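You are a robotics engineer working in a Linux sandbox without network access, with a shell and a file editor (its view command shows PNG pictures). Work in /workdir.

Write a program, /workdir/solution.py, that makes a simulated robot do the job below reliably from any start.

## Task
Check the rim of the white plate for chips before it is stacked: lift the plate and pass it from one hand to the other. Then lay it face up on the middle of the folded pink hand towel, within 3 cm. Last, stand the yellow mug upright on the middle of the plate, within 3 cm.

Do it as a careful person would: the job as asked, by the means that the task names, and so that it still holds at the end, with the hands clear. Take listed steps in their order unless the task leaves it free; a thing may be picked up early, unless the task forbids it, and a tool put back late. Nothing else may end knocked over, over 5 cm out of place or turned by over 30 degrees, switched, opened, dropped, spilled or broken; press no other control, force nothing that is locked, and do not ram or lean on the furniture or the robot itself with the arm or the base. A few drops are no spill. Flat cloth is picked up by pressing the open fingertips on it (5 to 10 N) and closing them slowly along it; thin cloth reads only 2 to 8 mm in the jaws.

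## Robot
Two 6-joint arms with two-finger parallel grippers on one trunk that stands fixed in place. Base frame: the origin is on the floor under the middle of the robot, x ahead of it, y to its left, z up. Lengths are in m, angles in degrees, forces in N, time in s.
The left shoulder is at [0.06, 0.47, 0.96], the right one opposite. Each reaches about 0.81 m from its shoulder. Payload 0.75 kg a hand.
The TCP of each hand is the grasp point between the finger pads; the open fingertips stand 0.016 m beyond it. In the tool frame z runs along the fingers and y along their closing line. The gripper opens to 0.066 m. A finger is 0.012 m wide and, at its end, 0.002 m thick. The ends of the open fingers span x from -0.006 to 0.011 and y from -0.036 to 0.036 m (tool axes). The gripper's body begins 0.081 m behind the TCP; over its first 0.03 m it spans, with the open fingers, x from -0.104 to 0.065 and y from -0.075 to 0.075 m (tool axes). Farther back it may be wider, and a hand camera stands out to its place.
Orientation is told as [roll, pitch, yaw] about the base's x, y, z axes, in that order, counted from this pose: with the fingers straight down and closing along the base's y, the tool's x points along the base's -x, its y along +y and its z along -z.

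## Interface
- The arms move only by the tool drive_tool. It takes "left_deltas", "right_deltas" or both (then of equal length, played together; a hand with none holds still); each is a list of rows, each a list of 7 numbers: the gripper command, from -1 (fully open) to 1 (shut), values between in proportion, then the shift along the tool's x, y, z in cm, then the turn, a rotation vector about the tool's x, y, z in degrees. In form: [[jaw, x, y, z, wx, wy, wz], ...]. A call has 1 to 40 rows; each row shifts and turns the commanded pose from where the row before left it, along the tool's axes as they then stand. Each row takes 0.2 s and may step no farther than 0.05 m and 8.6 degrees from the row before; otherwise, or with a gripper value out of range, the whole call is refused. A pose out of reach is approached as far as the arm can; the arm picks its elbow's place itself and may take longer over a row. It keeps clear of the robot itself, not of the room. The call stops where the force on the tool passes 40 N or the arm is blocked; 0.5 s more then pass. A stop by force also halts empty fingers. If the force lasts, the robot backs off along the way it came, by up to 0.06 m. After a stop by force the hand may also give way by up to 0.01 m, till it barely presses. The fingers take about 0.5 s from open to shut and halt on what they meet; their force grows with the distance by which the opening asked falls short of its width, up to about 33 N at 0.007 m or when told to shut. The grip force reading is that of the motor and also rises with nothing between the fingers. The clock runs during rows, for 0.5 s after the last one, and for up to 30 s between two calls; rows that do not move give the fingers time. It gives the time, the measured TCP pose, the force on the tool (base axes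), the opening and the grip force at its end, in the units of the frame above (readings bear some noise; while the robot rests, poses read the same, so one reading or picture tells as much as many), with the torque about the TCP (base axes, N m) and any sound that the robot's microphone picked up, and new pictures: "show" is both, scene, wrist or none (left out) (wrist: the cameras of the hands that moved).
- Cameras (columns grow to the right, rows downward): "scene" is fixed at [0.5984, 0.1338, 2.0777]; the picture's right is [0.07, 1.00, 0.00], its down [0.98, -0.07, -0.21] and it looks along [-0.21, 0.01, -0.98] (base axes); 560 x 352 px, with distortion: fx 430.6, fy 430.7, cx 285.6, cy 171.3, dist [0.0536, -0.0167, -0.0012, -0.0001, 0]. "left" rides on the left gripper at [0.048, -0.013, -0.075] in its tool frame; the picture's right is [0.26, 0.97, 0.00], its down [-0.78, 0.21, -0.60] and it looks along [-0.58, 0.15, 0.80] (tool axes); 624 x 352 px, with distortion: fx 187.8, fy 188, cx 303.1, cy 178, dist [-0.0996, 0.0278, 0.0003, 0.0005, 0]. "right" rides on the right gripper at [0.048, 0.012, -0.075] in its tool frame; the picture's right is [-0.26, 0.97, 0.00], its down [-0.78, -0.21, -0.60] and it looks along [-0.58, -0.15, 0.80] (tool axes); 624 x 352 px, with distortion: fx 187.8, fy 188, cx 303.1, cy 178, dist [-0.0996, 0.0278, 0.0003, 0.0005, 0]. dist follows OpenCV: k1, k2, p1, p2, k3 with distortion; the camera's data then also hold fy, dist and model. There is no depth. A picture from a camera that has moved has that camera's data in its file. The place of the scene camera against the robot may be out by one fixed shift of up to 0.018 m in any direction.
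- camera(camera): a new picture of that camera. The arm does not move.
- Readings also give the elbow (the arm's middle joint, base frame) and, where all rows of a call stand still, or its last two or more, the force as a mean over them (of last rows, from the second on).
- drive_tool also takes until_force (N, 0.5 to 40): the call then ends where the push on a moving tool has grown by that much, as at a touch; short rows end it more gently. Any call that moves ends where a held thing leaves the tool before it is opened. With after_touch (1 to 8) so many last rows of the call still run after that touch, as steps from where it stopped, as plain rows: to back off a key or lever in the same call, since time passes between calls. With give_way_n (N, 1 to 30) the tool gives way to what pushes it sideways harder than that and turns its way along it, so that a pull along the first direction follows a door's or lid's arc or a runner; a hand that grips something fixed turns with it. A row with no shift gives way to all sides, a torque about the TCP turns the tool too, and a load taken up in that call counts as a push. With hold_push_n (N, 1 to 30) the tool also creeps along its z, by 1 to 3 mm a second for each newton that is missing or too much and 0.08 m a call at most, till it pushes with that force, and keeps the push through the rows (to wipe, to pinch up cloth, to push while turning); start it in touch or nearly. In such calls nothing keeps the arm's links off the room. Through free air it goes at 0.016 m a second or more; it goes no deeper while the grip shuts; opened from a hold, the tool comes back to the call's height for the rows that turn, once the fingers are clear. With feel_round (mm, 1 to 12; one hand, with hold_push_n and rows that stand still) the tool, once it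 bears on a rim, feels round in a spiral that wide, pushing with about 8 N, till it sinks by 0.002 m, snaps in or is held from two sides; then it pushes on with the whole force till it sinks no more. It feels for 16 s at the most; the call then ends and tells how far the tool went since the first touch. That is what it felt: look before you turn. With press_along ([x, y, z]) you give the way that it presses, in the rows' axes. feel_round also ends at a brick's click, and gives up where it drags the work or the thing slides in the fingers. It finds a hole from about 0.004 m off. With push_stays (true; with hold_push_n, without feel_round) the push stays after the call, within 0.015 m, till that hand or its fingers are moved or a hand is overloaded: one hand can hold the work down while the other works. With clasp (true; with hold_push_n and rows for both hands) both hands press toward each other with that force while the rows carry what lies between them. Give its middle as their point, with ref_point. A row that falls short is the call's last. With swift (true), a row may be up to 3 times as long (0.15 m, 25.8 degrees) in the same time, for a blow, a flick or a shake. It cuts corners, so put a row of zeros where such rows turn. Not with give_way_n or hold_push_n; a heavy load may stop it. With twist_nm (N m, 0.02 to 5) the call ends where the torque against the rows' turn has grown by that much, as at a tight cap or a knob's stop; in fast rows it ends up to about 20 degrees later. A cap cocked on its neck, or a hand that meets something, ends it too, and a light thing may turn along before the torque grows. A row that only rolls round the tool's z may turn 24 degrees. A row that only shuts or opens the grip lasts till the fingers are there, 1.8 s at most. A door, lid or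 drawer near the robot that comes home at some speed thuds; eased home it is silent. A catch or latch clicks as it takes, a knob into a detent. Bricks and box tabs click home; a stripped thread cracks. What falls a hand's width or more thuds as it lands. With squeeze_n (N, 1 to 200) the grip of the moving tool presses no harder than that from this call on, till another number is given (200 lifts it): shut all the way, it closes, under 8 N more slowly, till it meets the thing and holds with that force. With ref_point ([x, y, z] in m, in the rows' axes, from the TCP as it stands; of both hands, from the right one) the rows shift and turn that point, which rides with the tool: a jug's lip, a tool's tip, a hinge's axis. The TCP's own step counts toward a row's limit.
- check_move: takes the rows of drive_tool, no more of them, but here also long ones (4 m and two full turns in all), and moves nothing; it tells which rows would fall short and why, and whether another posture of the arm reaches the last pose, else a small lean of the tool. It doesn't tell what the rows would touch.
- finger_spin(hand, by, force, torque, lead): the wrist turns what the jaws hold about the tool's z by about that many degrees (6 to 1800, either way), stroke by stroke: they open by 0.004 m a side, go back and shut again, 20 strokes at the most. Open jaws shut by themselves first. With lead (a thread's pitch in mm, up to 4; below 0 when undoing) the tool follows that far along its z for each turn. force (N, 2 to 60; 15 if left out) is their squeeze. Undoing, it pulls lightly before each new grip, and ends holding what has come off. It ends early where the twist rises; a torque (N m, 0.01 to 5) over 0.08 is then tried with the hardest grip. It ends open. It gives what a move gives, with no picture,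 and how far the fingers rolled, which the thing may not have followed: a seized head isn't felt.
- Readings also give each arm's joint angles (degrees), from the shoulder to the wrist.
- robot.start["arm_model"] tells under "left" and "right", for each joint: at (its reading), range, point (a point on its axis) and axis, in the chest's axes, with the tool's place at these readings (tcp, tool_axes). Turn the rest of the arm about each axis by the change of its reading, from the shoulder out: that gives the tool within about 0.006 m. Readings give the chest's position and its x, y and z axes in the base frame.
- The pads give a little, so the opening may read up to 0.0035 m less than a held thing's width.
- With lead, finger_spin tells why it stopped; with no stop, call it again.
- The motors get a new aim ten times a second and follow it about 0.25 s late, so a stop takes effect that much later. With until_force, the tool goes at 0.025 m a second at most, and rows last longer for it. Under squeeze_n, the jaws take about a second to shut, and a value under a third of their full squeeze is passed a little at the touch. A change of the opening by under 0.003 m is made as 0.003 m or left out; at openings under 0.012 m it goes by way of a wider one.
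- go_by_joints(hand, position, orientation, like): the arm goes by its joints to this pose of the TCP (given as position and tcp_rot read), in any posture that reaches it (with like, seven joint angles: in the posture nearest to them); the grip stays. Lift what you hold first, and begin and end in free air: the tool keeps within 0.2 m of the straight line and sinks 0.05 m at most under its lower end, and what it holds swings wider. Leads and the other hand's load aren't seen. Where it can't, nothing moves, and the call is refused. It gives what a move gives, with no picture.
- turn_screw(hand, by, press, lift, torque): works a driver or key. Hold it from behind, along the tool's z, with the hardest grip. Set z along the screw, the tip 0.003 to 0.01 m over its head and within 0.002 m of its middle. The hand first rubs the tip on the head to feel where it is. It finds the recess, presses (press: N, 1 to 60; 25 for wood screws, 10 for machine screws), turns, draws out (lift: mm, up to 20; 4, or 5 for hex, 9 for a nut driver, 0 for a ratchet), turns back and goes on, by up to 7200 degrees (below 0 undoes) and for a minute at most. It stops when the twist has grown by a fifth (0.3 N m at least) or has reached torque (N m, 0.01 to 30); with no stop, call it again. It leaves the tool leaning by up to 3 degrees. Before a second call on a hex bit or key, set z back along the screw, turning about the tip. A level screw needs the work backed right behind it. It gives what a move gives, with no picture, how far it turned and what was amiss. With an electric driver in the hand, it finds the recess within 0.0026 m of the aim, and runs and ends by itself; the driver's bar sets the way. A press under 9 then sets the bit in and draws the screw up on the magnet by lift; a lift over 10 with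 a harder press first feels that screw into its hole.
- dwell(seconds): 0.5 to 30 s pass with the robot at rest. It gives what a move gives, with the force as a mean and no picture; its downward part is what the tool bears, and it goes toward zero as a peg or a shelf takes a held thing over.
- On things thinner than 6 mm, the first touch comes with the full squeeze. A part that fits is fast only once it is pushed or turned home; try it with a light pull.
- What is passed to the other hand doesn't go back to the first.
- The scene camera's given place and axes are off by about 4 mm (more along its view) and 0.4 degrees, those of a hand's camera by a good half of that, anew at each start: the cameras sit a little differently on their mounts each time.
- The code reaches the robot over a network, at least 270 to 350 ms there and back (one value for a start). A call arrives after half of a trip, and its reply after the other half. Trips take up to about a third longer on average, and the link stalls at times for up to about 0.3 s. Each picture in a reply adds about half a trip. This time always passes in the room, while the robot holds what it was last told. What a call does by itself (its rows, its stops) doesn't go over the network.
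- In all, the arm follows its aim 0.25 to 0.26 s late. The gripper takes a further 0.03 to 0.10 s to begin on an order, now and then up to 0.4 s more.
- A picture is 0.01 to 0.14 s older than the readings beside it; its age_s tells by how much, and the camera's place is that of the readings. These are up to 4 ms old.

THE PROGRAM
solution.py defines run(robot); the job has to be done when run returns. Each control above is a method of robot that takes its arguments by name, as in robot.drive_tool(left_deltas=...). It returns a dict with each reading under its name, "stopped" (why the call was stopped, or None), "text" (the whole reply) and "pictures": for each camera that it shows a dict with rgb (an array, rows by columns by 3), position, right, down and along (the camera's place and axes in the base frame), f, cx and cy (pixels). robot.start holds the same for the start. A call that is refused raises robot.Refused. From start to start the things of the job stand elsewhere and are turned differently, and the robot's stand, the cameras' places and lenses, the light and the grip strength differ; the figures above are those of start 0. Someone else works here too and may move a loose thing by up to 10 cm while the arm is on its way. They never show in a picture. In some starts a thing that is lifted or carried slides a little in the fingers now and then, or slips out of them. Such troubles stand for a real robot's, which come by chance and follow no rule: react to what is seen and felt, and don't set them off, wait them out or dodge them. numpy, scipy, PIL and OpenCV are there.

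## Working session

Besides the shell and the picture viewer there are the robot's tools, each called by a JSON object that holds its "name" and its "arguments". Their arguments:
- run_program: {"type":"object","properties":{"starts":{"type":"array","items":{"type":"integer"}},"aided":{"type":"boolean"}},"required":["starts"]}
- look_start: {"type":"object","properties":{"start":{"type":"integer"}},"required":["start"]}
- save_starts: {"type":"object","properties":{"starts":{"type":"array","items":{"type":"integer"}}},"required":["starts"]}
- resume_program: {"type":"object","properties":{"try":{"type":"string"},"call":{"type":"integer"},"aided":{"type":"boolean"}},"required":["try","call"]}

Start 0 reads:
t: 0.0
left_position: [0.2263, 0.6821, 1.147]
left_tcp_rot: [-1.2, 1.1, 0.1]
left_force: [0.0, -1.0, -0.4]
left_wrist_torque: [0.0, 0.02, -0.02]
left_finger_gap: 0.066
left_gripper_force: 0.1
left_joint angles: [-51.8, -13.8, 0.0, 88.1, -0.2, 107.4, -51.7]
left_elbow: [0.0521, 0.4592, 1.266]
right_position: [0.2791, -0.0803, 1.1548]
right_tcp_rot: [-0.7, 0.3, 0.0]
right_force: [-0.3, -1.6, -2.3]
right_wrist_torque: [0.05, -0.02, 0.04]
right_finger_gap: 0.066
right_gripper_force: 0.1
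right_joint angles: [60.6, 28.5, 0.0, 29.3, 0.0, 122.9, 60.6]
right_elbow: [0.156, -0.299, 1.195]
chest position: [0.0001, 0.0001, 0.9601]
chest axes: [[1.0, 0.0, 0.0], [0.0, 1.0, 0.0], [0.0, 0.0, 1.0]]
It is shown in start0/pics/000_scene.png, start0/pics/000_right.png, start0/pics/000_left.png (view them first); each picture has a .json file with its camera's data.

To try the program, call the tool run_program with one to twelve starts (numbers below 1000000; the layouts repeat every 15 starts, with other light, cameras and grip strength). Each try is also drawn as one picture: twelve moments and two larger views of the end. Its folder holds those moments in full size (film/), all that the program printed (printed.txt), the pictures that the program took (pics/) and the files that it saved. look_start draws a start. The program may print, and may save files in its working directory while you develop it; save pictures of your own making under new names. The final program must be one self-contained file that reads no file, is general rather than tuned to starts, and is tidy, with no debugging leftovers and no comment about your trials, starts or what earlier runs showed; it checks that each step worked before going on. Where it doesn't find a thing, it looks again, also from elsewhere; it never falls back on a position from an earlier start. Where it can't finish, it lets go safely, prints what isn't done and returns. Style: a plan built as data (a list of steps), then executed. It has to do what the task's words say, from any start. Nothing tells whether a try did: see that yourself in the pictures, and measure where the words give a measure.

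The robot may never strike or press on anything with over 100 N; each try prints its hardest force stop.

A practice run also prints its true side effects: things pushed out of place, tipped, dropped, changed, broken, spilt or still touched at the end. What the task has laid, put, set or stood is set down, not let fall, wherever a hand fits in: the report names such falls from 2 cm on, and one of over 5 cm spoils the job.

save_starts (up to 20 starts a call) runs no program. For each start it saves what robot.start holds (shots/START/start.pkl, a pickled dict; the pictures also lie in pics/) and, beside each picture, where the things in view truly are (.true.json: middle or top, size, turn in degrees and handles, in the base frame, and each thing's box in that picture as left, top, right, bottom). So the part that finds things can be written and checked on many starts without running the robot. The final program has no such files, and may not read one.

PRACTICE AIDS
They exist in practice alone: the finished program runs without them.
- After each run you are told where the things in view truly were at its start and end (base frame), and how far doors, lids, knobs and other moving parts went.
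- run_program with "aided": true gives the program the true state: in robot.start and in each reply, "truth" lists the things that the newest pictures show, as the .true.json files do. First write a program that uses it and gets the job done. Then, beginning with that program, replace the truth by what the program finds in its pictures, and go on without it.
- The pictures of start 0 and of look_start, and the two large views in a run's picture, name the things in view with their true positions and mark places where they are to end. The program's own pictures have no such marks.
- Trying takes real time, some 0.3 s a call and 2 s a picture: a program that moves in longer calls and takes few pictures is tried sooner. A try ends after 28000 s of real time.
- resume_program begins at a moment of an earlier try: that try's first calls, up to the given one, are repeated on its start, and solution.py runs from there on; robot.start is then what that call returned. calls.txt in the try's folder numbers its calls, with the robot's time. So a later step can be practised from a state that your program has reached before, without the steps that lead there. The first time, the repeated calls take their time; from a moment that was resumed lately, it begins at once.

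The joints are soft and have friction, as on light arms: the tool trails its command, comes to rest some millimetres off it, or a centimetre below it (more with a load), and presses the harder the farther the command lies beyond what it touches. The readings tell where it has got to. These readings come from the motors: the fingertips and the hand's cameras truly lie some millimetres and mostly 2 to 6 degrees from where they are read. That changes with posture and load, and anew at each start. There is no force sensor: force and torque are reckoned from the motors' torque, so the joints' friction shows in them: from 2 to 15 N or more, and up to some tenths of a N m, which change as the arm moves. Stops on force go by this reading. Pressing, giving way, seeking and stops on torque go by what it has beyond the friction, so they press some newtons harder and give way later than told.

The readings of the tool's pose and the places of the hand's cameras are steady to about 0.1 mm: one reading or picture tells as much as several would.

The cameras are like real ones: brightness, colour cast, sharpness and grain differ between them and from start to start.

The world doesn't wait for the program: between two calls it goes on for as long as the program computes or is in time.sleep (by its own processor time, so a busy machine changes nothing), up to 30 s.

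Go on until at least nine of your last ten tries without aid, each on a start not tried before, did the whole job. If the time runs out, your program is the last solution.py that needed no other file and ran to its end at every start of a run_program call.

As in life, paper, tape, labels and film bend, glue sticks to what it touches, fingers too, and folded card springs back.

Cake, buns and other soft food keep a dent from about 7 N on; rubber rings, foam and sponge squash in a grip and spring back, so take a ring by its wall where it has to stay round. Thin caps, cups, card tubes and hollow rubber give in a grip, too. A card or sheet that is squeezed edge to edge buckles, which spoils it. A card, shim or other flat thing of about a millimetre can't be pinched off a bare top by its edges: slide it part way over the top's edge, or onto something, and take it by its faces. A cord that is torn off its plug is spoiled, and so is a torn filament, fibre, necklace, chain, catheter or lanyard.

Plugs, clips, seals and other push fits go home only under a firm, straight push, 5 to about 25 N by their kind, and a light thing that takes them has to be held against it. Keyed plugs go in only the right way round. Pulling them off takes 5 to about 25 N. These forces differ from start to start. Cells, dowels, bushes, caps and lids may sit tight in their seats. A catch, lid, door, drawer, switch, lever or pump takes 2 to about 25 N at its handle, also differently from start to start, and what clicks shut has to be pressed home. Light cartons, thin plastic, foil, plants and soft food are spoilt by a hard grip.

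```bash
cd /workdir; ls -laR . | head -50; cat start0/pics/*.json; nproc; python3 -c "import cv2,scipy,numpy;print(cv2.__version__,scipy.__version__,numpy.__version__)"
```

```text
.:
total 16
drwxr-xr-x  4 agent agent 4096 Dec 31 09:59 .
drwxr-xr-x 22 root  root  4096 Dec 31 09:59 ..
drwxr-xr-x  2 agent agent 4096 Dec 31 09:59 pics
drwxr-xr-x  3 agent agent 4096 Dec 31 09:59 start0

./pics:
total 8
drwxr-xr-x 2 agent agent 4096 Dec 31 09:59 .
drwxr-xr-x 4 agent agent 4096 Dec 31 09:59 ..

./start0:
total 12
drwxr-xr-x 3 agent agent 4096 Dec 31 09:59 .
drwxr-xr-x 4 agent agent 4096 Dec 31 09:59 ..
drwxr-xr-x 2 agent agent 4096 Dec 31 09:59 pics

./start0/pics:
total 844
drwxr-xr-x 2 agent agent   4096 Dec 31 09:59 .
drwxr-xr-x 3 agent agent   4096 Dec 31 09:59 ..
-rw-r--r-- 1 agent agent    274 Jan  1  1970 000_left.json
-rw-r--r-- 1 agent agent 283394 Jan  1  1970 000_left.png
-rw-r--r-- 1 agent agent    277 Jan  1  1970 000_right.json
-rw-r--r-- 1 agent agent 285785 Jan  1  1970 000_right.png
-rw-r--r-- 1 agent agent    276 Jan  1  1970 000_scene.json
-rw-r--r-- 1 agent agent 267628 Jan  1  1970 000_scene.png
{"position": [0.1791, 0.6696, 1.2221], "right": [-0.2581, 0.966, -0.0147], "down": [0.7868, 0.219, 0.577], "along": [0.5606, 0.1374, -0.8166], "f": 187.8, "cx": 303.1, "cy": 178.0, "fy": 188.0, "dist": [-0.0996, 0.0278, 0.0003, 0.0005, 0], "model": "radial", "age_s": 0.046}{"position": [0.2322, -0.0681, 1.2305], "right": [0.256, 0.9666, -0.0114], "down": [0.7791, -0.1993, 0.5945], "along": [0.5723, -0.1611, -0.8041], "f": 187.8, "cx": 303.1, "cy": 178.0, "fy": 188.0, "dist": [-0.0996, 0.0278, 0.0003, 0.0005, 0], "model": "radial", "age_s": 0.03}{"position": [0.5984, 0.1338, 2.0777], "right": [0.0693, 0.9976, 0.0], "down": [0.9755, -0.0678, -0.2092], "along": [-0.2087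, 0.0145, -0.9779], "f": 430.6, "cx": 285.6, "cy": 171.3, "fy": 430.7, "dist": [0.0536, -0.0167, -0.0012, -0.0001, 0], "model": "radial", "age_s": 0.06}2
4.12.0 1.16.1 2.3.5
```

View /workdir/start0/pics/000_scene.png

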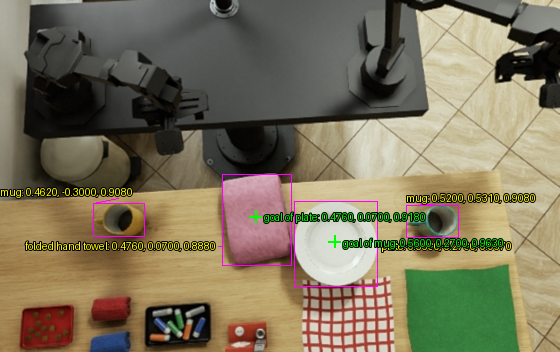

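View /workdir/start0/pics/000_right.png

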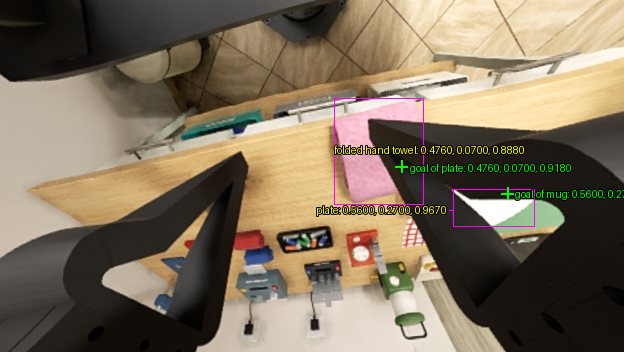

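View /workdir/start0/pics/000_left.png

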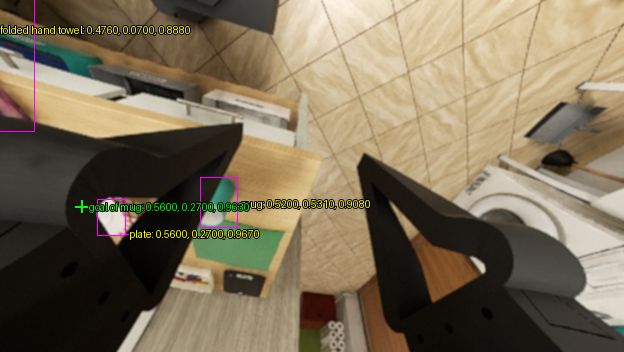

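{"name": "save_starts", "arguments": {"starts": [0,1,2,3,4,5,6,7,8,9,10,11,12,13,14,15,16,17,18,19]}}

```text
shots/0: start.pkl, pics/000_scene.true.json, pics/000_right.true.json, pics/000_left.true.json
shots/1: start.pkl, pics/000_scene.true.json, pics/000_right.true.json, pics/000_left.true.json
shots/2: start.pkl, pics/000_scene.true.json, pics/000_right.true.json, pics/000_left.true.json
shots/3: start.pkl, pics/000_scene.true.json, pics/000_right.true.json, pics/000_left.true.json
shots/4: start.pkl, pics/000_scene.true.json, pics/000_right.true.json, pics/000_left.true.json
shots/5: start.pkl, pics/000_scene.true.json, pics/000_right.true.json, pics/000_left.true.json
shots/6: start.pkl, pics/000_scene.true.json, pics/000_right.true.json, pics/000_left.true.json
shots/7: start.pkl, pics/000_scene.true.json, pics/000_right.true.json, pics/000_left.true.json
shots/8: start.pkl, pics/000_scene.true.json, pics/000_right.true.json, pics/000_left.true.json
shots/9: start.pkl, pics/000_scene.true.json, pics/000_right.true.json, pics/000_left.true.json
shots/10: start.pkl, pics/000_scene.true.json, pics/000_right.true.json, pics/000_left.true.json
shots/11: start.pkl, pics/000_scene.true.json, pics/000_right.true.json, pics/000_left.true.json
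shots/12: start.pkl, pics/000_scene.true.json, pics/000_right.true.json, pics/000_left.true.json
shots/13: start.pkl, pics/000_scene.true.json, pics/000_right.true.json, pics/000_left.true.json
shots/14: start.pkl, pics/000_scene.true.json, pics/000_right.true.json, pics/000_left.true.json
shots/15: start.pkl, pics/000_scene.true.json, pics/000_right.true.json, pics/000_left.true.json
shots/16: start.pkl, pics/000_scene.true.json, pics/000_right.true.json, pics/000_left.true.json
shots/17: start.pkl, pics/000_scene.true.json, pics/000_right.true.json, pics/000_left.true.json
shots/18: start.pkl, pics/000_scene.true.json, pics/000_right.true.json, pics/000_left.true.json
shots/19: start.pkl, pics/000_scene.true.json, pics/000_right.true.json, pics/000_left.true.json
```

```bash
cd /workdir; ls shots shots/0 shots/0/pics; cat shots/0/pics/000_scene.true.json; echo; python3 -c "
import pickle,pprint
d=pickle.load(open('shots/0/start.pkl','rb'))
for k,v in d.items():
    if k=='pictures':
        for c,p in v.items(): print(c,{a:(b.shape if a=='rgb' else b) for a,b in p.items()})
    else: print(k,v)
"
```

```text
shots:
0
1
10
11
12
13
14
15
16
17
18
19
2
3
4
5
6
7
8
9

shots/0:
pics
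start.pkl

shots/0/pics:
000_left.json
000_left.png
000_left.true.json
000_right.json
000_right.png
000_right.true.json
000_scene.json
000_scene.png
000_scene.true.json
{"time_s": 0.0, "things": [{"name": "plate", "centre": [0.56, 0.27, 0.967], "size": [0.21, 0.21, 0.024], "yaw": -90.0, "tilt": 0, "foot_top_z": [0.955, 0.979], "box": [294, 201, 377, 286]}, {"name": "folded hand towel", "centre": [0.476, 0.07, 0.888], "size": [0.238, 0.176, 0.055], "yaw": -174.0, "tilt": 0, "foot_top_z": [0.86, 0.915], "box": [222, 174, 291, 265]}, {"name": "mug", "centre": [0.462, -0.3, 0.908], "size": [0.117, 0.078, 0.095], "yaw": -90.0, "tilt": 0, "foot_top_z": [0.86, 0.955], "handles": [[0.462, -0.351, 0.914]], "box": [93, 203, 144, 236]}, {"name": "mug", "centre": [0.52, 0.531, 0.908], "size": [0.117, 0.078, 0.095], "yaw": -90.0, "tilt": 0, "foot_top_z": [0.86, 0.955], "handles": [[0.52, 0.48, 0.914]], "box": [406, 205, 458, 237]}]}
stopped None
text t: 0.0
left_position: [0.2263, 0.6821, 1.147]
left_tcp_rot: [-1.2, 1.1, 0.1]
left_force: [0.0, -1.0, -0.4]
left_wrist_torque: [0.0, 0.02, -0.02]
left_finger_gap: 0.066
left_gripper_force: 0.1
left_joint angles: [-51.8, -13.8, 0.0, 88.1, -0.2, 107.4, -51.7]
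left_elbow: [0.0521, 0.4592, 1.266]
right_position: [0.2791, -0.0803, 1.1548]
right_tcp_rot: [-0.7, 0.3, 0.0]
right_force: [-0.3, -1.6, -2.3]
right_wrist_torque: [0.05, -0.02, 0.04]
right_finger_gap: 0.066
right_gripper_force: 0.1
right_joint angles: [60.6, 28.5, 0.0, 29.3, 0.0, 122.9, 60.6]
right_elbow: [0.156, -0.299, 1.195]
chest position: [0.0001, 0.0001, 0.9601]
chest axes: [[1.0, 0.0, 0.0], [0.0, 1.0, 0.0], [0.0, 0.0, 1.0]]
t 0.0
left_position [0.2263, 0.6821, 1.147]
left_tcp_rot [-1.2, 1.1, 0.1]
left_force [0.0, -1.0, -0.4]
left_wrist_torque [0.0, 0.02, -0.02]
left_finger_gap 0.066
left_gripper_force 0.1
left_joint angles [-51.8, -13.8, 0.0, 88.1, -0.2, 107.4, -51.7]
left_elbow [0.0521, 0.4592, 1.266]
right_position [0.2791, -0.0803, 1.1548]
right_tcp_rot [-0.7, 0.3, 0.0]
right_force [-0.3, -1.6, -2.3]
right_wrist_torque [0.05, -0.02, 0.04]
right_finger_gap 0.066
right_gripper_force 0.1
right_joint angles [60.6, 28.5, 0.0, 29.3, 0.0, 122.9, 60.6]
right_elbow [0.156, -0.299, 1.195]
chest position [0.0001, 0.0001, 0.9601]
chest axes [[1.0, 0.0, 0.0], [0.0, 1.0, 0.0], [0.0, 0.0, 1.0]]
scene {'position': array([0.5984, 0.1338, 2.0777]), 'right': array([0.0693, 0.9976, 0.    ]), 'down': array([ 0.9755, -0.0678, -0.2092]), 'along': array([-0.2087,  0.0145, -0.9779]), 'f': 430.6, 'cx': 285.6, 'cy': 171.3, 'fy': 430.7, 'dist': array([ 0.0536, -0.0167, -0.0012, -0.0001,  0.    ]), 'model': 'radial', 'age_s': 0.06, 'rgb': (352, 560, 3)}
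right {'position': array([ 0.2322, -0.0681,  1.2305]), 'right': array([ 0.256 ,  0.9666, -0.0114]), 'down': array([ 0.7791, -0.1993,  0.5945]), 'along': array([ 0.5723, -0.1611, -0.8041]), 'f': 187.8, 'cx': 303.1, 'cy': 178.0, 'fy': 188.0, 'dist': array([-0.0996,  0.0278,  0.0003,  0.0005,  0.    ]), 'model': 'radial', 'age_s': 0.03, 'rgb': (352, 624, 3)}
left {'position': array([0.1791, 0.6696, 1.2221]), 'right': array([-0.2581,  0.966 , -0.0147]), 'down': array([0.7868, 0.219 , 0.577 ]), 'along': array([ 0.5606,  0.1374, -0.8166]), 'f': 187.8, 'cx': 303.1, 'cy': 178.0, 'fy': 188.0, 'dist': array([-0.0996,  0.0278,  0.0003,  0.0005,  0.    ]), 'model': 'radial', 'age_s': 0.046, 'rgb': (352, 624, 3)}
arm_model {'left': {'at': [-51.75, -13.78, 0.0, 88.1, -0.19, 107.37, -51.71], 'range': [[-175.0, 175.0], [-104.0, 70.0], [0.0, 0.0], [2.0, 178.0], [-175.0, 175.0], [-105.0, 126.0], [-175.0, 175.0]], 'point': [[0.06, 0.47, -0.0481], [0.06, 0.47, 0.0], [0.06, 0.47, 0.0], [0.0516, 0.4593, 0.3056], [0.1708, 0.6105, 0.3596], [0.2304, 0.6862, 0.3866], [0.2282, 0.6839, 0.2819]], 'axis': [[0.0, 0.0, -1.0], [-0.7853, 0.6191, 0.0], [0.0, 0.0, 0.0], [-0.7853, 0.6191, 0.0], [-0.596, -0.7561, -0.2702], [-0.7859, 0.6184, 0.0032], [0.0207, 0.0212, 0.9996]], 'slides': [False, False, False, False, False, False, False], 'tcp': [0.2263, 0.6819, 0.187], 'tool_axes': [[-0.9998, -0.0022, 0.02], [-0.0026, 0.9998, -0.0212], [-0.0199, -0.0212, -0.9996]]}, 'right': {'at': [60.65, 28.55, 0.0, 29.34, 0.02, 122.87, 60.58], 'range': [[-175.0, 175.0], [-104.0, 70.0], [0.0, 0.0], [2.0, 178.0], [-175.0, 175.0], [-105.0, 126.0], [-175.0, 175.0]], 'point': [[0.06, -0.47, -0.048], [0.06, -0.47, 0.0], [0.06, -0.47, 0.0], [0.1559, -0.2994, 0.2351], [0.239, -0.1518, 0.3414], [0.2805, -0.078, 0.3945], [0.2798, -0.0791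, 0.2898]], 'axis': [[0.0, 0.0, 1.0], [-0.8716, 0.4902, 0.0], [0.0, 0.0, 0.0], [-0.8716, 0.4902, 0.0], [0.4152, 0.7383, 0.5315], [-0.8717, 0.49, 0.0003], [-0.0067, -0.0114, -0.9999]], 'slides': [False, False, False, False, False, False, False], 'tcp': [0.2792, -0.0802, 0.1948], 'tool_axes': [[-1.0, -0.0005, 0.0059], [-0.0005, 0.9999, -0.0114], [-0.0059, -0.0114, -0.9999]]}}
```

```bash
cd /workdir; python3 -c "
import pickle,json,numpy as np,cv2
ims=[]
for s in range(20):
    d=pickle.load(open(f'shots/{s}/start.pkl','rb'))
    t=json.load(open(f'shots/{s}/pics/000_scene.true.json'))
    print(s,'L',d['left_position'],d['left_tcp_rot'],'R',d['right_position'],d['right_tcp_rot'],'chest',d['chest position'],'cam',d['pictures']['scene']['position'],d['pictures']['scene']['f'],d['pictures']['scene']['rgb'].shape, d['arm_model']['left']['point'][0])
    for th in t['things']: print('    ',th['name'],th['centre'],th['size'],th['yaw'],th['foot_top_z'],th.get('handles'))
    im=d['pictures']['scene']['rgb'][:,:,::-1].copy()
    im=cv2.resize(im,(560,352))
    cv2.putText(im,str(s),(5,25),0,1,(0,255,255),2)
    ims.append(im)
for k in range(2):
    a=ims[k*9:k*9+9]
    cv2.imwrite(f'/tmp/m{k}.png',np.vstack([np.hstack(a[i*3:i*3+3]) for i in range(3)]))
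"
```

```text
0 L [0.2263, 0.6821, 1.147] [-1.2, 1.1, 0.1] R [0.2791, -0.0803, 1.1548] [-0.7, 0.3, 0.0] chest [0.0001, 0.0001, 0.9601] cam [0.5984 0.1338 2.0777] 430.6 (352, 560, 3) [0.06, 0.47, -0.0481]
     plate [0.56, 0.27, 0.967] [0.21, 0.21, 0.024] -90.0 [0.955, 0.979] None
     folded hand towel [0.476, 0.07, 0.888] [0.238, 0.176, 0.055] -174.0 [0.86, 0.915] None
     mug [0.462, -0.3, 0.908] [0.117, 0.078, 0.095] -90.0 [0.86, 0.955] [[0.462, -0.351, 0.914]]
     mug [0.52, 0.531, 0.908] [0.117, 0.078, 0.095] -90.0 [0.86, 0.955] [[0.52, 0.48, 0.914]]
1 L [0.2927, 0.2, 1.1561] [0.3, 0.4, 0.0] R [0.3004, -0.4701, 1.1581] [-0.1, 0.4, -0.2] chest [0.0001, -0.0001, 0.96] cam [ 0.6867 -0.1241  1.94  ] 440.3 (352, 560, 3) [0.06, 0.47, -0.048]
     plate [0.56, 0.27, 0.967] [0.21, 0.21, 0.024] -90.0 [0.955, 0.979] None
     folded hand towel [0.48, 0.055, 0.888] [0.238, 0.176, 0.055] 168.0 [0.86, 0.915] None
     mug [0.479, -0.273, 0.908] [0.117, 0.078, 0.095] -90.0 [0.86, 0.955] [[0.479, -0.324, 0.914]]
     mug [0.56, 0.251, 0.908] [0.117, 0.078, 0.095] -90.0 [0.86, 0.955] [[0.56, 0.2, 0.914]]Traceback (most recent call last):
  File "<string>", line 8, in <module>
    for th in t['things']: print('    ',th['name'],th['centre'],th['size'],th['yaw'],th['foot_top_z'],th.get('handles'))
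                                                                ~~^^^^^^^^
KeyError: 'size'
```

View /tmp/m0.png

```text
The path /tmp/m0.png does not exist. Please provide a valid path.
```

View /tmp/m1.png

```text
The path /tmp/m1.png does not exist. Please provide a valid path.
```

```bash
cd /workdir; python3 -c "
import pickle,json,numpy as np,cv2
ims=[]
for s in range(20):
    d=pickle.load(open(f'shots/{s}/start.pkl','rb'))
    t=json.load(open(f'shots/{s}/pics/000_scene.true.json'))
    print(s,'L',d['left_position'],d['left_tcp_rot'],'R',d['right_position'],d['right_tcp_rot'],'chest',d['chest position'],'cam',d['pictures']['scene']['position'],d['pictures']['scene']['f'],d['pictures']['scene']['rgb'].shape, d['arm_model']['left']['point'][0])
    for th in t['things']:
        if 'size' in th: print('    ',th['name'],th['centre'],th['size'],th['yaw'],th['foot_top_z'],th.get('handles'))
        else: print('    ',th)
    im=d['pictures']['scene']['rgb'][:,:,::-1].copy()
    im=cv2.resize(im,(560,352))
    cv2.putText(im,str(s),(5,25),0,1,(0,255,255),2)
    ims.append(im)
for k in range(2):
    a=ims[k*9:k*9+9]
    cv2.imwrite(f'/tmp/m{k}.png',np.vstack([np.hstack(a[i*3:i*3+3]) for i in range(3)]))
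"
```

```text
0 L [0.2263, 0.6821, 1.147] [-1.2, 1.1, 0.1] R [0.2791, -0.0803, 1.1548] [-0.7, 0.3, 0.0] chest [0.0001, 0.0001, 0.9601] cam [0.5984 0.1338 2.0777] 430.6 (352, 560, 3) [0.06, 0.47, -0.0481]
     plate [0.56, 0.27, 0.967] [0.21, 0.21, 0.024] -90.0 [0.955, 0.979] None
     folded hand towel [0.476, 0.07, 0.888] [0.238, 0.176, 0.055] -174.0 [0.86, 0.915] None
     mug [0.462, -0.3, 0.908] [0.117, 0.078, 0.095] -90.0 [0.86, 0.955] [[0.462, -0.351, 0.914]]
     mug [0.52, 0.531, 0.908] [0.117, 0.078, 0.095] -90.0 [0.86, 0.955] [[0.52, 0.48, 0.914]]
1 L [0.2927, 0.2, 1.1561] [0.3, 0.4, 0.0] R [0.3004, -0.4701, 1.1581] [-0.1, 0.4, -0.2] chest [0.0001, -0.0001, 0.96] cam [ 0.6867 -0.1241  1.94  ] 440.3 (352, 560, 3) [0.06, 0.47, -0.048]
     plate [0.56, 0.27, 0.967] [0.21, 0.21, 0.024] -90.0 [0.955, 0.979] None
     folded hand towel [0.48, 0.055, 0.888] [0.238, 0.176, 0.055] 168.0 [0.86, 0.915] None
     mug [0.479, -0.273, 0.908] [0.117, 0.078, 0.095] -90.0 [0.86, 0.955] [[0.479, -0.324, 0.914]]
     mug [0.56, 0.251, 0.908] [0.117, 0.078, 0.095] -90.0 [0.86, 0.955] [[0.56, 0.2, 0.914]]
     {'name': 'curtain rings drawer', 'centre': [0.07, -0.734, 1.019], 'handles': [[0.07, -0.655, 1.026]], 'moves': 'slides', 'axis': [0.0, 1.0, 0.0], 'now': 0.0, 'shut_open': [0.0, 0.117]}
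2 L [0.2606, 0.1282, 1.1554] [0.6, 0.3, -0.1] R [0.2776, -0.0842, 1.1547] [-0.6, 0.5, 0.1] chest [0.0001, 0.0, 0.96] cam [ 0.6991 -0.2195  2.2035] 477.1 (352, 560, 3) [0.06, 0.47, -0.048]
     plate [0.46, 0.27, 0.967] [0.21, 0.21, 0.024] -90.0 [0.955, 0.979] None
     folded hand towel [0.456, -0.045, 0.888] [0.238, 0.176, 0.055] 82.0 [0.86, 0.915] None
     mug [0.319, -0.337, 0.908] [0.117, 0.078, 0.095] -90.0 [0.86, 0.955] [[0.319, -0.388, 0.914]]
     mug [0.46, 0.251, 0.908] [0.117, 0.078, 0.095] -90.0 [0.86, 0.955] [[0.46, 0.2, 0.914]]
     rechargeable battery [0.613, -0.106, 0.871] [0.014, 0.014, 0.05] 17.0 [0.862, 0.879] None
     rechargeable battery [0.608, -0.19, 0.871] [0.014, 0.014, 0.05] -174.0 [0.862, 0.879] None
3 L [0.2167, 0.6887, 1.1482] [-1.3, 1.0, 0.1] R [0.3005, -0.47, 1.1588] [0.1, 0.2, -0.2] chest [-0.0, 0.0001, 0.96] cam [0.1695 0.4161 2.0728] 449.0 (352, 560, 3) [0.06, 0.47, -0.0481]
     plate [0.51, 0.32, 0.967] [0.21, 0.21, 0.024] -90.0 [0.955, 0.979] None
     folded hand towel [0.455, 0.055, 0.888] [0.238, 0.176, 0.055] -172.0 [0.86, 0.915] None
     mug [0.492, -0.306, 0.908] [0.117, 0.078, 0.095] -90.0 [0.86, 0.955] [[0.492, -0.357, 0.914]]
     thread spool [0.04, -0.655, 1.192] [0.027, 0.023, 0.05] -90.0 [1.167, 1.217] None
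     thread spool [0.001, -0.655, 1.192] [0.027, 0.023, 0.05] -90.0 [1.167, 1.217] None
     {'name': 'grey thread drawer', 'centre': [0.02, -0.684, 1.187], 'handles': [[0.02, -0.605, 1.194]], 'moves': 'slides', 'axis': [0.0, 1.0, 0.0], 'now': 0.0, 'shut_open': [0.0, 0.117], 'box': [537, -13, 582, 23]}
     {'name': 'thimbles drawer', 'centre': [0.02, -0.684, 1.103], 'handles': [[0.02, -0.605, 1.11]], 'moves': 'slides', 'axis': [0.0, 1.0, 0.0], 'now': 0.0, 'shut_open': [0.0, 0.117], 'box': [517, 26, 529, 42]}
     {'name': 'white buttons drawer', 'centre': [0.02, -0.684, 1.271], 'handles': [[0.02, -0.605, 1.278]], 'moves': 'slides', 'axis': [0.0, 1.0, 0.0], 'now': 0.0, 'shut_open': [0.0, 0.117], 'box': [551, -14, 582, 1]}
     mug [0.47, 0.581, 0.908] [0.117, 0.078, 0.095] -90.0 [0.86, 0.955] [[0.47, 0.53, 0.914]]
     {'name': 'curtain rings drawer', 'centre': [0.02, -0.684, 1.019], 'handles': [[0.02, -0.605, 1.026]], 'moves': 'slides', 'axis': [0.0, 1.0, 0.0], 'now': 0.0, 'shut_open': [0.0, 0.117], 'box': [503, 35, 547, 68]}
     {'name': 'stud press lever', 'centre': [0.704, -0.62, 1.127], 'handles': [[0.645, -0.62, 1.165]], 'moves': 'turns', 'axis': [0.0, -1.0, 0.0], 'pivot': [0.87, -0.62, 1.035], 'now': -0.0, 'shut_open': [0.0, 28.0]}
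     {'name': 'chalk drawer', 'centre': [-0.08, -0.684, 1.103], 'handles': [[-0.08, -0.605, 1.11]], 'moves': 'slides', 'axis': [0.0, 1.0, 0.0], 'now': 0.0, 'shut_open': [0.0, 0.117], 'box': [574, 48, 581, 64]}
4 L [0.2807, 0.073, 1.1541] [0.4, 0.4, -0.2] R [0.2612, -0.1265, 1.1557] [-0.6, 0.3, 0.0] chest [-0.0, 0.0001, 0.96] cam [ 0.6777 -0.1102  1.9826] 468.9 (352, 560, 3) [0.06, 0.47, -0.0481]
     plate [0.46, 0.22, 0.967] [0.21, 0.21, 0.024] -90.0 [0.955, 0.979] None
     folded hand towel [0.396, -0.128, 0.888] [0.238, 0.176, 0.055] 84.0 [0.86, 0.915] None
     mug [0.51, -0.53, 0.908] [0.117, 0.078, 0.095] -90.0 [0.86, 0.955] [[0.51, -0.581, 0.914]]
     mug [0.46, 0.201, 0.908] [0.117, 0.078, 0.095] -90.0 [0.86, 0.955] [[0.46, 0.15, 0.914]]
5 L [0.2509, 0.6596, 1.1504] [-1.1, 1.0, 0.1] R [0.2787, -0.081, 1.1545] [-0.6, 0.3, 0.1] chest [0.0001, 0.0, 0.9599] cam [0.4746 0.4617 2.0313] 389.2 (352, 560, 3) [0.06, 0.47, -0.0481]
     plate [0.51, 0.27, 0.967] [0.21, 0.21, 0.024] -90.0 [0.955, 0.979] None
     folded hand towel [0.478, -0.077, 0.888] [0.238, 0.176, 0.055] 121.0 [0.86, 0.915] None
     mug [0.38, -0.408, 0.908] [0.117, 0.078, 0.095] -90.0 [0.86, 0.955] [[0.38, -0.459, 0.914]]
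     mug [0.47, 0.531, 0.908] [0.117, 0.078, 0.095] -90.0 [0.86, 0.955] [[0.47, 0.48, 0.914]]
6 L [0.2635, 0.1219, 1.1554] [0.6, 0.3, 0.0] R [0.2707, -0.1041, 1.1549] [-0.6, 0.3, 0.0] chest [-0.0, 0.0, 0.9599] cam [ 0.6252 -0.1847  1.9789] 358.3 (352, 560, 3) [0.06, 0.47, -0.048]
     plate [0.46, 0.27, 0.967] [0.21, 0.21, 0.024] -90.0 [0.955, 0.979] None
     folded hand towel [0.39, -0.029, 0.888] [0.238, 0.176, 0.055] -110.0 [0.86, 0.915] None
     mug [0.51, -0.45, 0.908] [0.117, 0.078, 0.095] -90.0 [0.86, 0.955] [[0.51, -0.501, 0.914]]
     mug [0.46, 0.251, 0.908] [0.117, 0.078, 0.095] -90.0 [0.86, 0.955] [[0.46, 0.2, 0.914]]
     rechargeable battery [0.613, -0.106, 0.871] [0.014, 0.014, 0.05] 17.0 [0.862, 0.879] None
7 L [0.2585, 0.6522, 1.1506] [-1.1, 1.3, 0.0] R [0.2697, -0.1059, 1.1558] [-0.4, 0.2, 0.0] chest [-0.0, -0.0, 0.9599] cam [ 0.3782 -0.023   2.1069] 338.3 (352, 560, 3) [0.06, 0.47, -0.0481]
     plate [0.51, 0.27, 0.967] [0.21, 0.21, 0.024] -90.0 [0.955, 0.979] None
     folded hand towel [0.483, -0.125, 0.888] [0.238, 0.176, 0.055] -5.0 [0.86, 0.915] None
     mug [0.382, -0.433, 0.908] [0.117, 0.078, 0.095] -90.0 [0.86, 0.955] [[0.382, -0.484, 0.914]]
     mug [0.47, 0.531, 0.908] [0.117, 0.078, 0.095] -90.0 [0.86, 0.955] [[0.47, 0.48, 0.914]]
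8 L [0.2537, 0.6572, 1.1494] [-1.2, 1.3, 0.1] R [0.2688, -0.1086, 1.1557] [-0.5, 0.2, 0.0] chest [-0.0001, 0.0001, 0.9599] cam [0.7302 0.0734 2.055 ] 433.0 (352, 560, 3) [0.06, 0.47, -0.0481]
     plate [0.51, 0.27, 0.967] [0.21, 0.21, 0.024] -90.0 [0.955, 0.979] None
     folded hand towel [0.439, -0.129, 0.888] [0.238, 0.176, 0.055] 97.0 [0.86, 0.915] None
     mug [0.507, -0.383, 0.908] [0.117, 0.078, 0.095] -90.0 [0.86, 0.955] [[0.507, -0.434, 0.914]]
     mug [0.47, 0.531, 0.908] [0.117, 0.078, 0.095] -90.0 [0.86, 0.955] [[0.47, 0.48, 0.914]]
9 L [0.2375, 0.6722, 1.1488] [-1.1, 1.1, 0.0] R [0.2756, -0.0902, 1.1555] [-0.6, 0.3, 0.0] chest [-0.0, -0.0, 0.9601] cam [0.7089 0.1533 2.0926] 414.4 (352, 560, 3) [0.06, 0.47, -0.0481]
     plate [0.56, 0.32, 0.967] [0.21, 0.21, 0.024] -90.0 [0.955, 0.979] None
     folded hand towel [0.522, -0.04, 0.888] [0.238, 0.176, 0.055] -41.0 [0.86, 0.915] None
     mug [0.486, -0.39, 0.908] [0.117, 0.078, 0.095] -90.0 [0.86, 0.955] [[0.486, -0.441, 0.914]]
     mug [0.52, 0.581, 0.908] [0.117, 0.078, 0.095] -90.0 [0.86, 0.955] [[0.52, 0.53, 0.914]]
10 L [0.2283, 0.6806, 1.1487] [-1.3, 1.1, 0.0] R [0.2745, -0.0928, 1.1558] [-0.5, 0.4, 0.1] chest [0.0, -0.0002, 0.9601] cam [0.6517 0.362  2.0025] 441.0 (352, 560, 3) [0.06, 0.47, -0.0481]
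     plate [0.51, 0.27, 0.967] [0.21, 0.21, 0.024] -90.0 [0.955, 0.979] None
     folded hand towel [0.448, -0.01, 0.888] [0.238, 0.176, 0.055] 24.0 [0.86, 0.915] None
     mug [0.452, -0.255, 0.908] [0.117, 0.078, 0.095] -90.0 [0.86, 0.955] [[0.452, -0.306, 0.914]]
     mug [0.47, 0.531, 0.908] [0.117, 0.078, 0.095] -90.0 [0.86, 0.955] [[0.47, 0.48, 0.914]]
11 L [0.2546, 0.1391, 1.156] [0.5, 0.3, 0.0] R [0.3002, -0.4705, 1.1583] [-0.1, 0.4, 0.0] chest [0.0001, -0.0, 0.9598] cam [ 0.5782 -0.0983  1.9222] 435.4 (352, 560, 3) [0.06, 0.47, -0.048]
     plate [0.46, 0.27, 0.967] [0.21, 0.21, 0.024] -90.0 [0.955, 0.979] None
     folded hand towel [0.42, 0.022, 0.888] [0.238, 0.176, 0.055] 79.0 [0.86, 0.915] None
     mug [0.329, -0.281, 0.908] [0.117, 0.078, 0.095] -90.0 [0.86, 0.955] [[0.329, -0.332, 0.914]]
     mug [0.46, 0.251, 0.908] [0.117, 0.078, 0.095] -90.0 [0.86, 0.955] [[0.46, 0.2, 0.914]]
     {'name': 'stud press lever', 'centre': [0.654, -0.67, 1.127], 'handles': [[0.595, -0.67, 1.165]], 'moves': 'turns', 'axis': [0.0, -1.0, 0.0], 'pivot': [0.82, -0.67, 1.035], 'now': -0.0, 'shut_open': [0.0, 28.0]}
     press stud [0.59, -0.458, 0.866] [0.015, 0.015, 0.005] -90.0 [0.864, 0.869] None
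     press stud [0.59, -0.522, 0.866] [0.015, 0.015, 0.005] -90.0 [0.864, 0.869] None
     press stud [0.597, -0.49, 0.866] [0.015, 0.015, 0.005] -90.0 [0.864, 0.869] None
     {'name': 'rolled socks', 'centre': [0.586, -0.32, 0.883], 'corners': [[0.613, -0.361, 0.879], [0.613, -0.279, 0.879], [0.562, -0.279, 0.891], [0.562, -0.362, 0.891]], 'top_z': 0.909, 'box': [167, 313, 210, 347]}
     stud tray [0.62, -0.49, 0.866] [0.13, 0.1, 0.012] -90.0 [0.86, 0.872] None
12 L [0.2562, 0.137, 1.1817] [0.3, 0.3, -0.1] R [0.2736, -0.0967, 1.1547] [-0.7, 0.3, 0.0] chest [-0.0001, -0.0001, 0.96] cam [0.523  0.1558 1.9038] 385.3 (352, 560, 3) [0.06, 0.47, -0.0481]
     plate [0.51, 0.27, 0.967] [0.21, 0.21, 0.024] -90.0 [0.955, 0.979] None
     folded hand towel [0.47, -0.046, 0.888] [0.238, 0.176, 0.055] 105.0 [0.86, 0.915] None
     mug [0.456, -0.298, 0.908] [0.117, 0.078, 0.095] -90.0 [0.86, 0.955] [[0.456, -0.349, 0.914]]
     mug [0.51, 0.251, 0.908] [0.117, 0.078, 0.095] -90.0 [0.86, 0.955] [[0.51, 0.2, 0.914]]
13 L [0.3005, 0.4703, 1.174] [0.0, 0.4, -0.1] R [0.2568, -0.1346, 1.1779] [-0.4, 0.3, 0.0] chest [-0.0001, 0.0001, 0.9602] cam [ 0.672  -0.3143  2.0089] 352.9 (352, 560, 3) [0.06, 0.47, -0.048]
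     plate [0.56, 0.22, 0.967] [0.21, 0.21, 0.024] -90.0 [0.955, 0.979] None
     folded hand towel [0.459, -0.174, 0.888] [0.238, 0.176, 0.055] 89.0 [0.86, 0.915] None
     mug [0.494, -0.518, 0.908] [0.117, 0.078, 0.095] -90.0 [0.86, 0.955] [[0.494, -0.569, 0.914]]
     mug [0.52, 0.481, 0.908] [0.117, 0.078, 0.095] -90.0 [0.86, 0.955] [[0.52, 0.43, 0.914]]
14 L [0.2674, 0.6416, 1.1494] [-0.9, 1.1, 0.0] R [0.3019, -0.1855, 1.1561] [-0.4, 0.3, 0.0] chest [-0.0, -0.0, 0.96] cam [0.6299 0.1899 2.1498] 393.0 (352, 560, 3) [0.06, 0.47, -0.0481]
     plate [0.51, 0.22, 0.967] [0.21, 0.21, 0.024] -90.0 [0.955, 0.979] None
     folded hand towel [0.442, -0.012, 0.888] [0.238, 0.176, 0.055] 158.0 [0.86, 0.915] None
     mug [0.525, -0.552, 0.908] [0.117, 0.078, 0.095] -90.0 [0.86, 0.955] [[0.525, -0.603, 0.914]]
     mug [0.47, 0.481, 0.908] [0.117, 0.078, 0.095] -90.0 [0.86, 0.955] [[0.47, 0.43, 0.914]]
15 L [0.2262, 0.6818, 1.1475] [-1.2, 1.1, 0.1] R [0.3002, -0.47, 1.1585] [-0.1, 0.4, -0.1] chest [0.0002, 0.0, 0.9601] cam [0.5354 0.0735 2.1372] 378.5 (352, 560, 3) [0.06, 0.47, -0.048]
     plate [0.56, 0.27, 0.967] [0.21, 0.21, 0.024] -90.0 [0.955, 0.979] None
     folded hand towel [0.476, 0.07, 0.888] [0.238, 0.176, 0.055] -174.0 [0.86, 0.915] None
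     mug [0.462, -0.3, 0.908] [0.117, 0.078, 0.095] -90.0 [0.86, 0.955] [[0.462, -0.351, 0.914]]
     {'name': 'grey thread drawer', 'centre': [0.07, -0.734, 1.187], 'handles': [[0.07, -0.655, 1.194]], 'moves': 'slides', 'axis': [0.0, 1.0, 0.0], 'now': 0.0, 'shut_open': [0.0, 0.117], 'box': [-12, 39, 17, 86]}
     {'name': 'thimbles drawer', 'centre': [0.07, -0.734, 1.103], 'handles': [[0.07, -0.655, 1.11]], 'moves': 'slides', 'axis': [0.0, 1.0, 0.0], 'now': 0.0, 'shut_open': [0.0, 0.117], 'box': [8, 56, 37, 96]}
     {'name': 'white buttons drawer', 'centre': [0.07, -0.734, 1.271], 'handles': [[0.07, -0.655, 1.278]], 'moves': 'slides', 'axis': [0.0, 1.0, 0.0], 'now': 0.0, 'shut_open': [0.0, 0.117], 'box': [-12, 34, -7, 59]}
     mug [0.52, 0.531, 0.908] [0.117, 0.078, 0.095] -90.0 [0.86, 0.955] [[0.52, 0.48, 0.914]]
     {'name': 'pink thread drawer', 'centre': [-0.03, -0.734, 1.187], 'handles': [[-0.03, -0.655, 1.194]], 'moves': 'slides', 'axis': [0.0, 1.0, 0.0], 'now': 0.0, 'shut_open': [0.0, 0.117], 'box': [-9, 4, 22, 52]}
     {'name': 'chalk drawer', 'centre': [-0.03, -0.734, 1.103], 'handles': [[-0.03, -0.655, 1.11]], 'moves': 'slides', 'axis': [0.0, 1.0, 0.0], 'now': 0.0, 'shut_open': [0.0, 0.117], 'box': [15, 23, 41, 66]}
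     {'name': 'black buttons drawer', 'centre': [-0.03, -0.734, 1.271], 'handles': [[-0.03, -0.655, 1.278]], 'moves': 'slides', 'axis': [0.0, 1.0, 0.0], 'now': 0.0, 'shut_open': [0.0, 0.117], 'box': [-13, -8, -1, 35]}
     {'name': 'toggles drawer', 'centre': [-0.03, -0.734, 1.019], 'handles': [[-0.03, -0.655, 1.026]], 'moves': 'slides', 'axis': [0.0, 1.0, 0.0], 'now': 0.0, 'shut_open': [0.0, 0.117], 'box': [34, 39, 52, 71]}
16 L [0.2258, 0.6823, 1.1492] [-1.2, 1.1, 0.0] R [0.2739, -0.0961, 1.1548] [-0.7, 0.4, 0.1] chest [-0.0001, -0.0, 0.9597] cam [0.6733 0.4274 2.0166] 454.7 (352, 560, 3) [0.06, 0.47, -0.0481]
     plate [0.56, 0.27, 0.967] [0.21, 0.21, 0.024] -90.0 [0.955, 0.979] None
     folded hand towel [0.48, 0.055, 0.888] [0.238, 0.176, 0.055] 168.0 [0.86, 0.915] None
     mug [0.479, -0.273, 0.908] [0.117, 0.078, 0.095] -90.0 [0.86, 0.955] [[0.479, -0.324, 0.914]]
     mug [0.52, 0.531, 0.908] [0.117, 0.078, 0.095] -90.0 [0.86, 0.955] [[0.52, 0.48, 0.914]]
17 L [0.2615, 0.1267, 1.1552] [0.6, 0.2, 0.0] R [0.2776, -0.0838, 1.1546] [-0.6, 0.5, 0.1] chest [0.0002, 0.0, 0.9601] cam [0.2128 0.0711 1.9255] 477.1 (352, 560, 3) [0.06, 0.47, -0.048]
     plate [0.46, 0.27, 0.967] [0.21, 0.21, 0.024] -90.0 [0.955, 0.979] None
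     folded hand towel [0.456, -0.045, 0.888] [0.238, 0.176, 0.055] 82.0 [0.86, 0.915] None
     mug [0.319, -0.337, 0.908] [0.117, 0.078, 0.095] -90.0 [0.86, 0.955] [[0.319, -0.388, 0.914]]
     mug [0.46, 0.251, 0.908] [0.117, 0.078, 0.095] -90.0 [0.86, 0.955] [[0.46, 0.2, 0.914]]
     rechargeable battery [0.613, -0.106, 0.871] [0.014, 0.014, 0.05] 17.0 [0.862, 0.879] None
     rechargeable battery [0.608, -0.19, 0.871] [0.014, 0.014, 0.05] -174.0 [0.862, 0.879] None
18 L [0.2944, 0.1978, 1.1559] [0.5, 0.4, -0.1] R [0.2796, -0.0788, 1.1556] [-0.5, 0.3, 0.1] chest [-0.0, 0.0, 0.9599] cam [0.5612 0.1285 1.9409] 417.6 (352, 560, 3) [0.06, 0.47, -0.048]
     plate [0.51, 0.32, 0.967] [0.21, 0.21, 0.024] -90.0 [0.955, 0.979] None
     folded hand towel [0.455, 0.055, 0.888] [0.238, 0.176, 0.055] -172.0 [0.86, 0.915] None
     mug [0.492, -0.306, 0.908] [0.117, 0.078, 0.095] -90.0 [0.86, 0.955] [[0.492, -0.357, 0.914]]
     mug [0.51, 0.301, 0.908] [0.117, 0.078, 0.095] -90.0 [0.86, 0.955] [[0.51, 0.25, 0.914]]
19 L [0.2795, 0.0782, 1.1549] [0.6, 0.5, -0.2] R [0.2904, -0.2031, 1.1563] [-0.5, 0.2, 0.1] chest [-0.0, -0.0001, 0.96] cam [ 0.7308 -0.0622  1.9591] 456.5 (352, 560, 3) [0.06, 0.47, -0.0481]
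     plate [0.46, 0.22, 0.967] [0.21, 0.21, 0.024] -90.0 [0.955, 0.979] None
     folded hand towel [0.396, -0.128, 0.888] [0.238, 0.176, 0.055] 84.0 [0.86, 0.915] None
     mug [0.51, -0.53, 0.908] [0.117, 0.078, 0.095] -90.0 [0.86, 0.955] [[0.51, -0.581, 0.914]]
     mug [0.46, 0.201, 0.908] [0.117, 0.078, 0.095] -90.0 [0.86, 0.955] [[0.46, 0.15, 0.914]]
     rechargeable battery [0.608, -0.24, 0.871] [0.014, 0.014, 0.05] -174.0 [0.862, 0.879] None
     rechargeable battery [0.613, -0.156, 0.871] [0.014, 0.014, 0.05] 17.0 [0.862, 0.879] None
     {'name': 'rolled socks', 'centre': [0.585, -0.37, 0.883], 'corners': [[0.613, -0.411, 0.879], [0.613, -0.329, 0.879], [0.562, -0.329, 0.891], [0.562, -0.412, 0.891]], 'top_z': 0.909, 'box': [150, 248, 194, 278]}
     rechargeable battery [0.626, -0.198, 0.871] [0.014, 0.014, 0.05] -76.0 [0.862, 0.879] None
```

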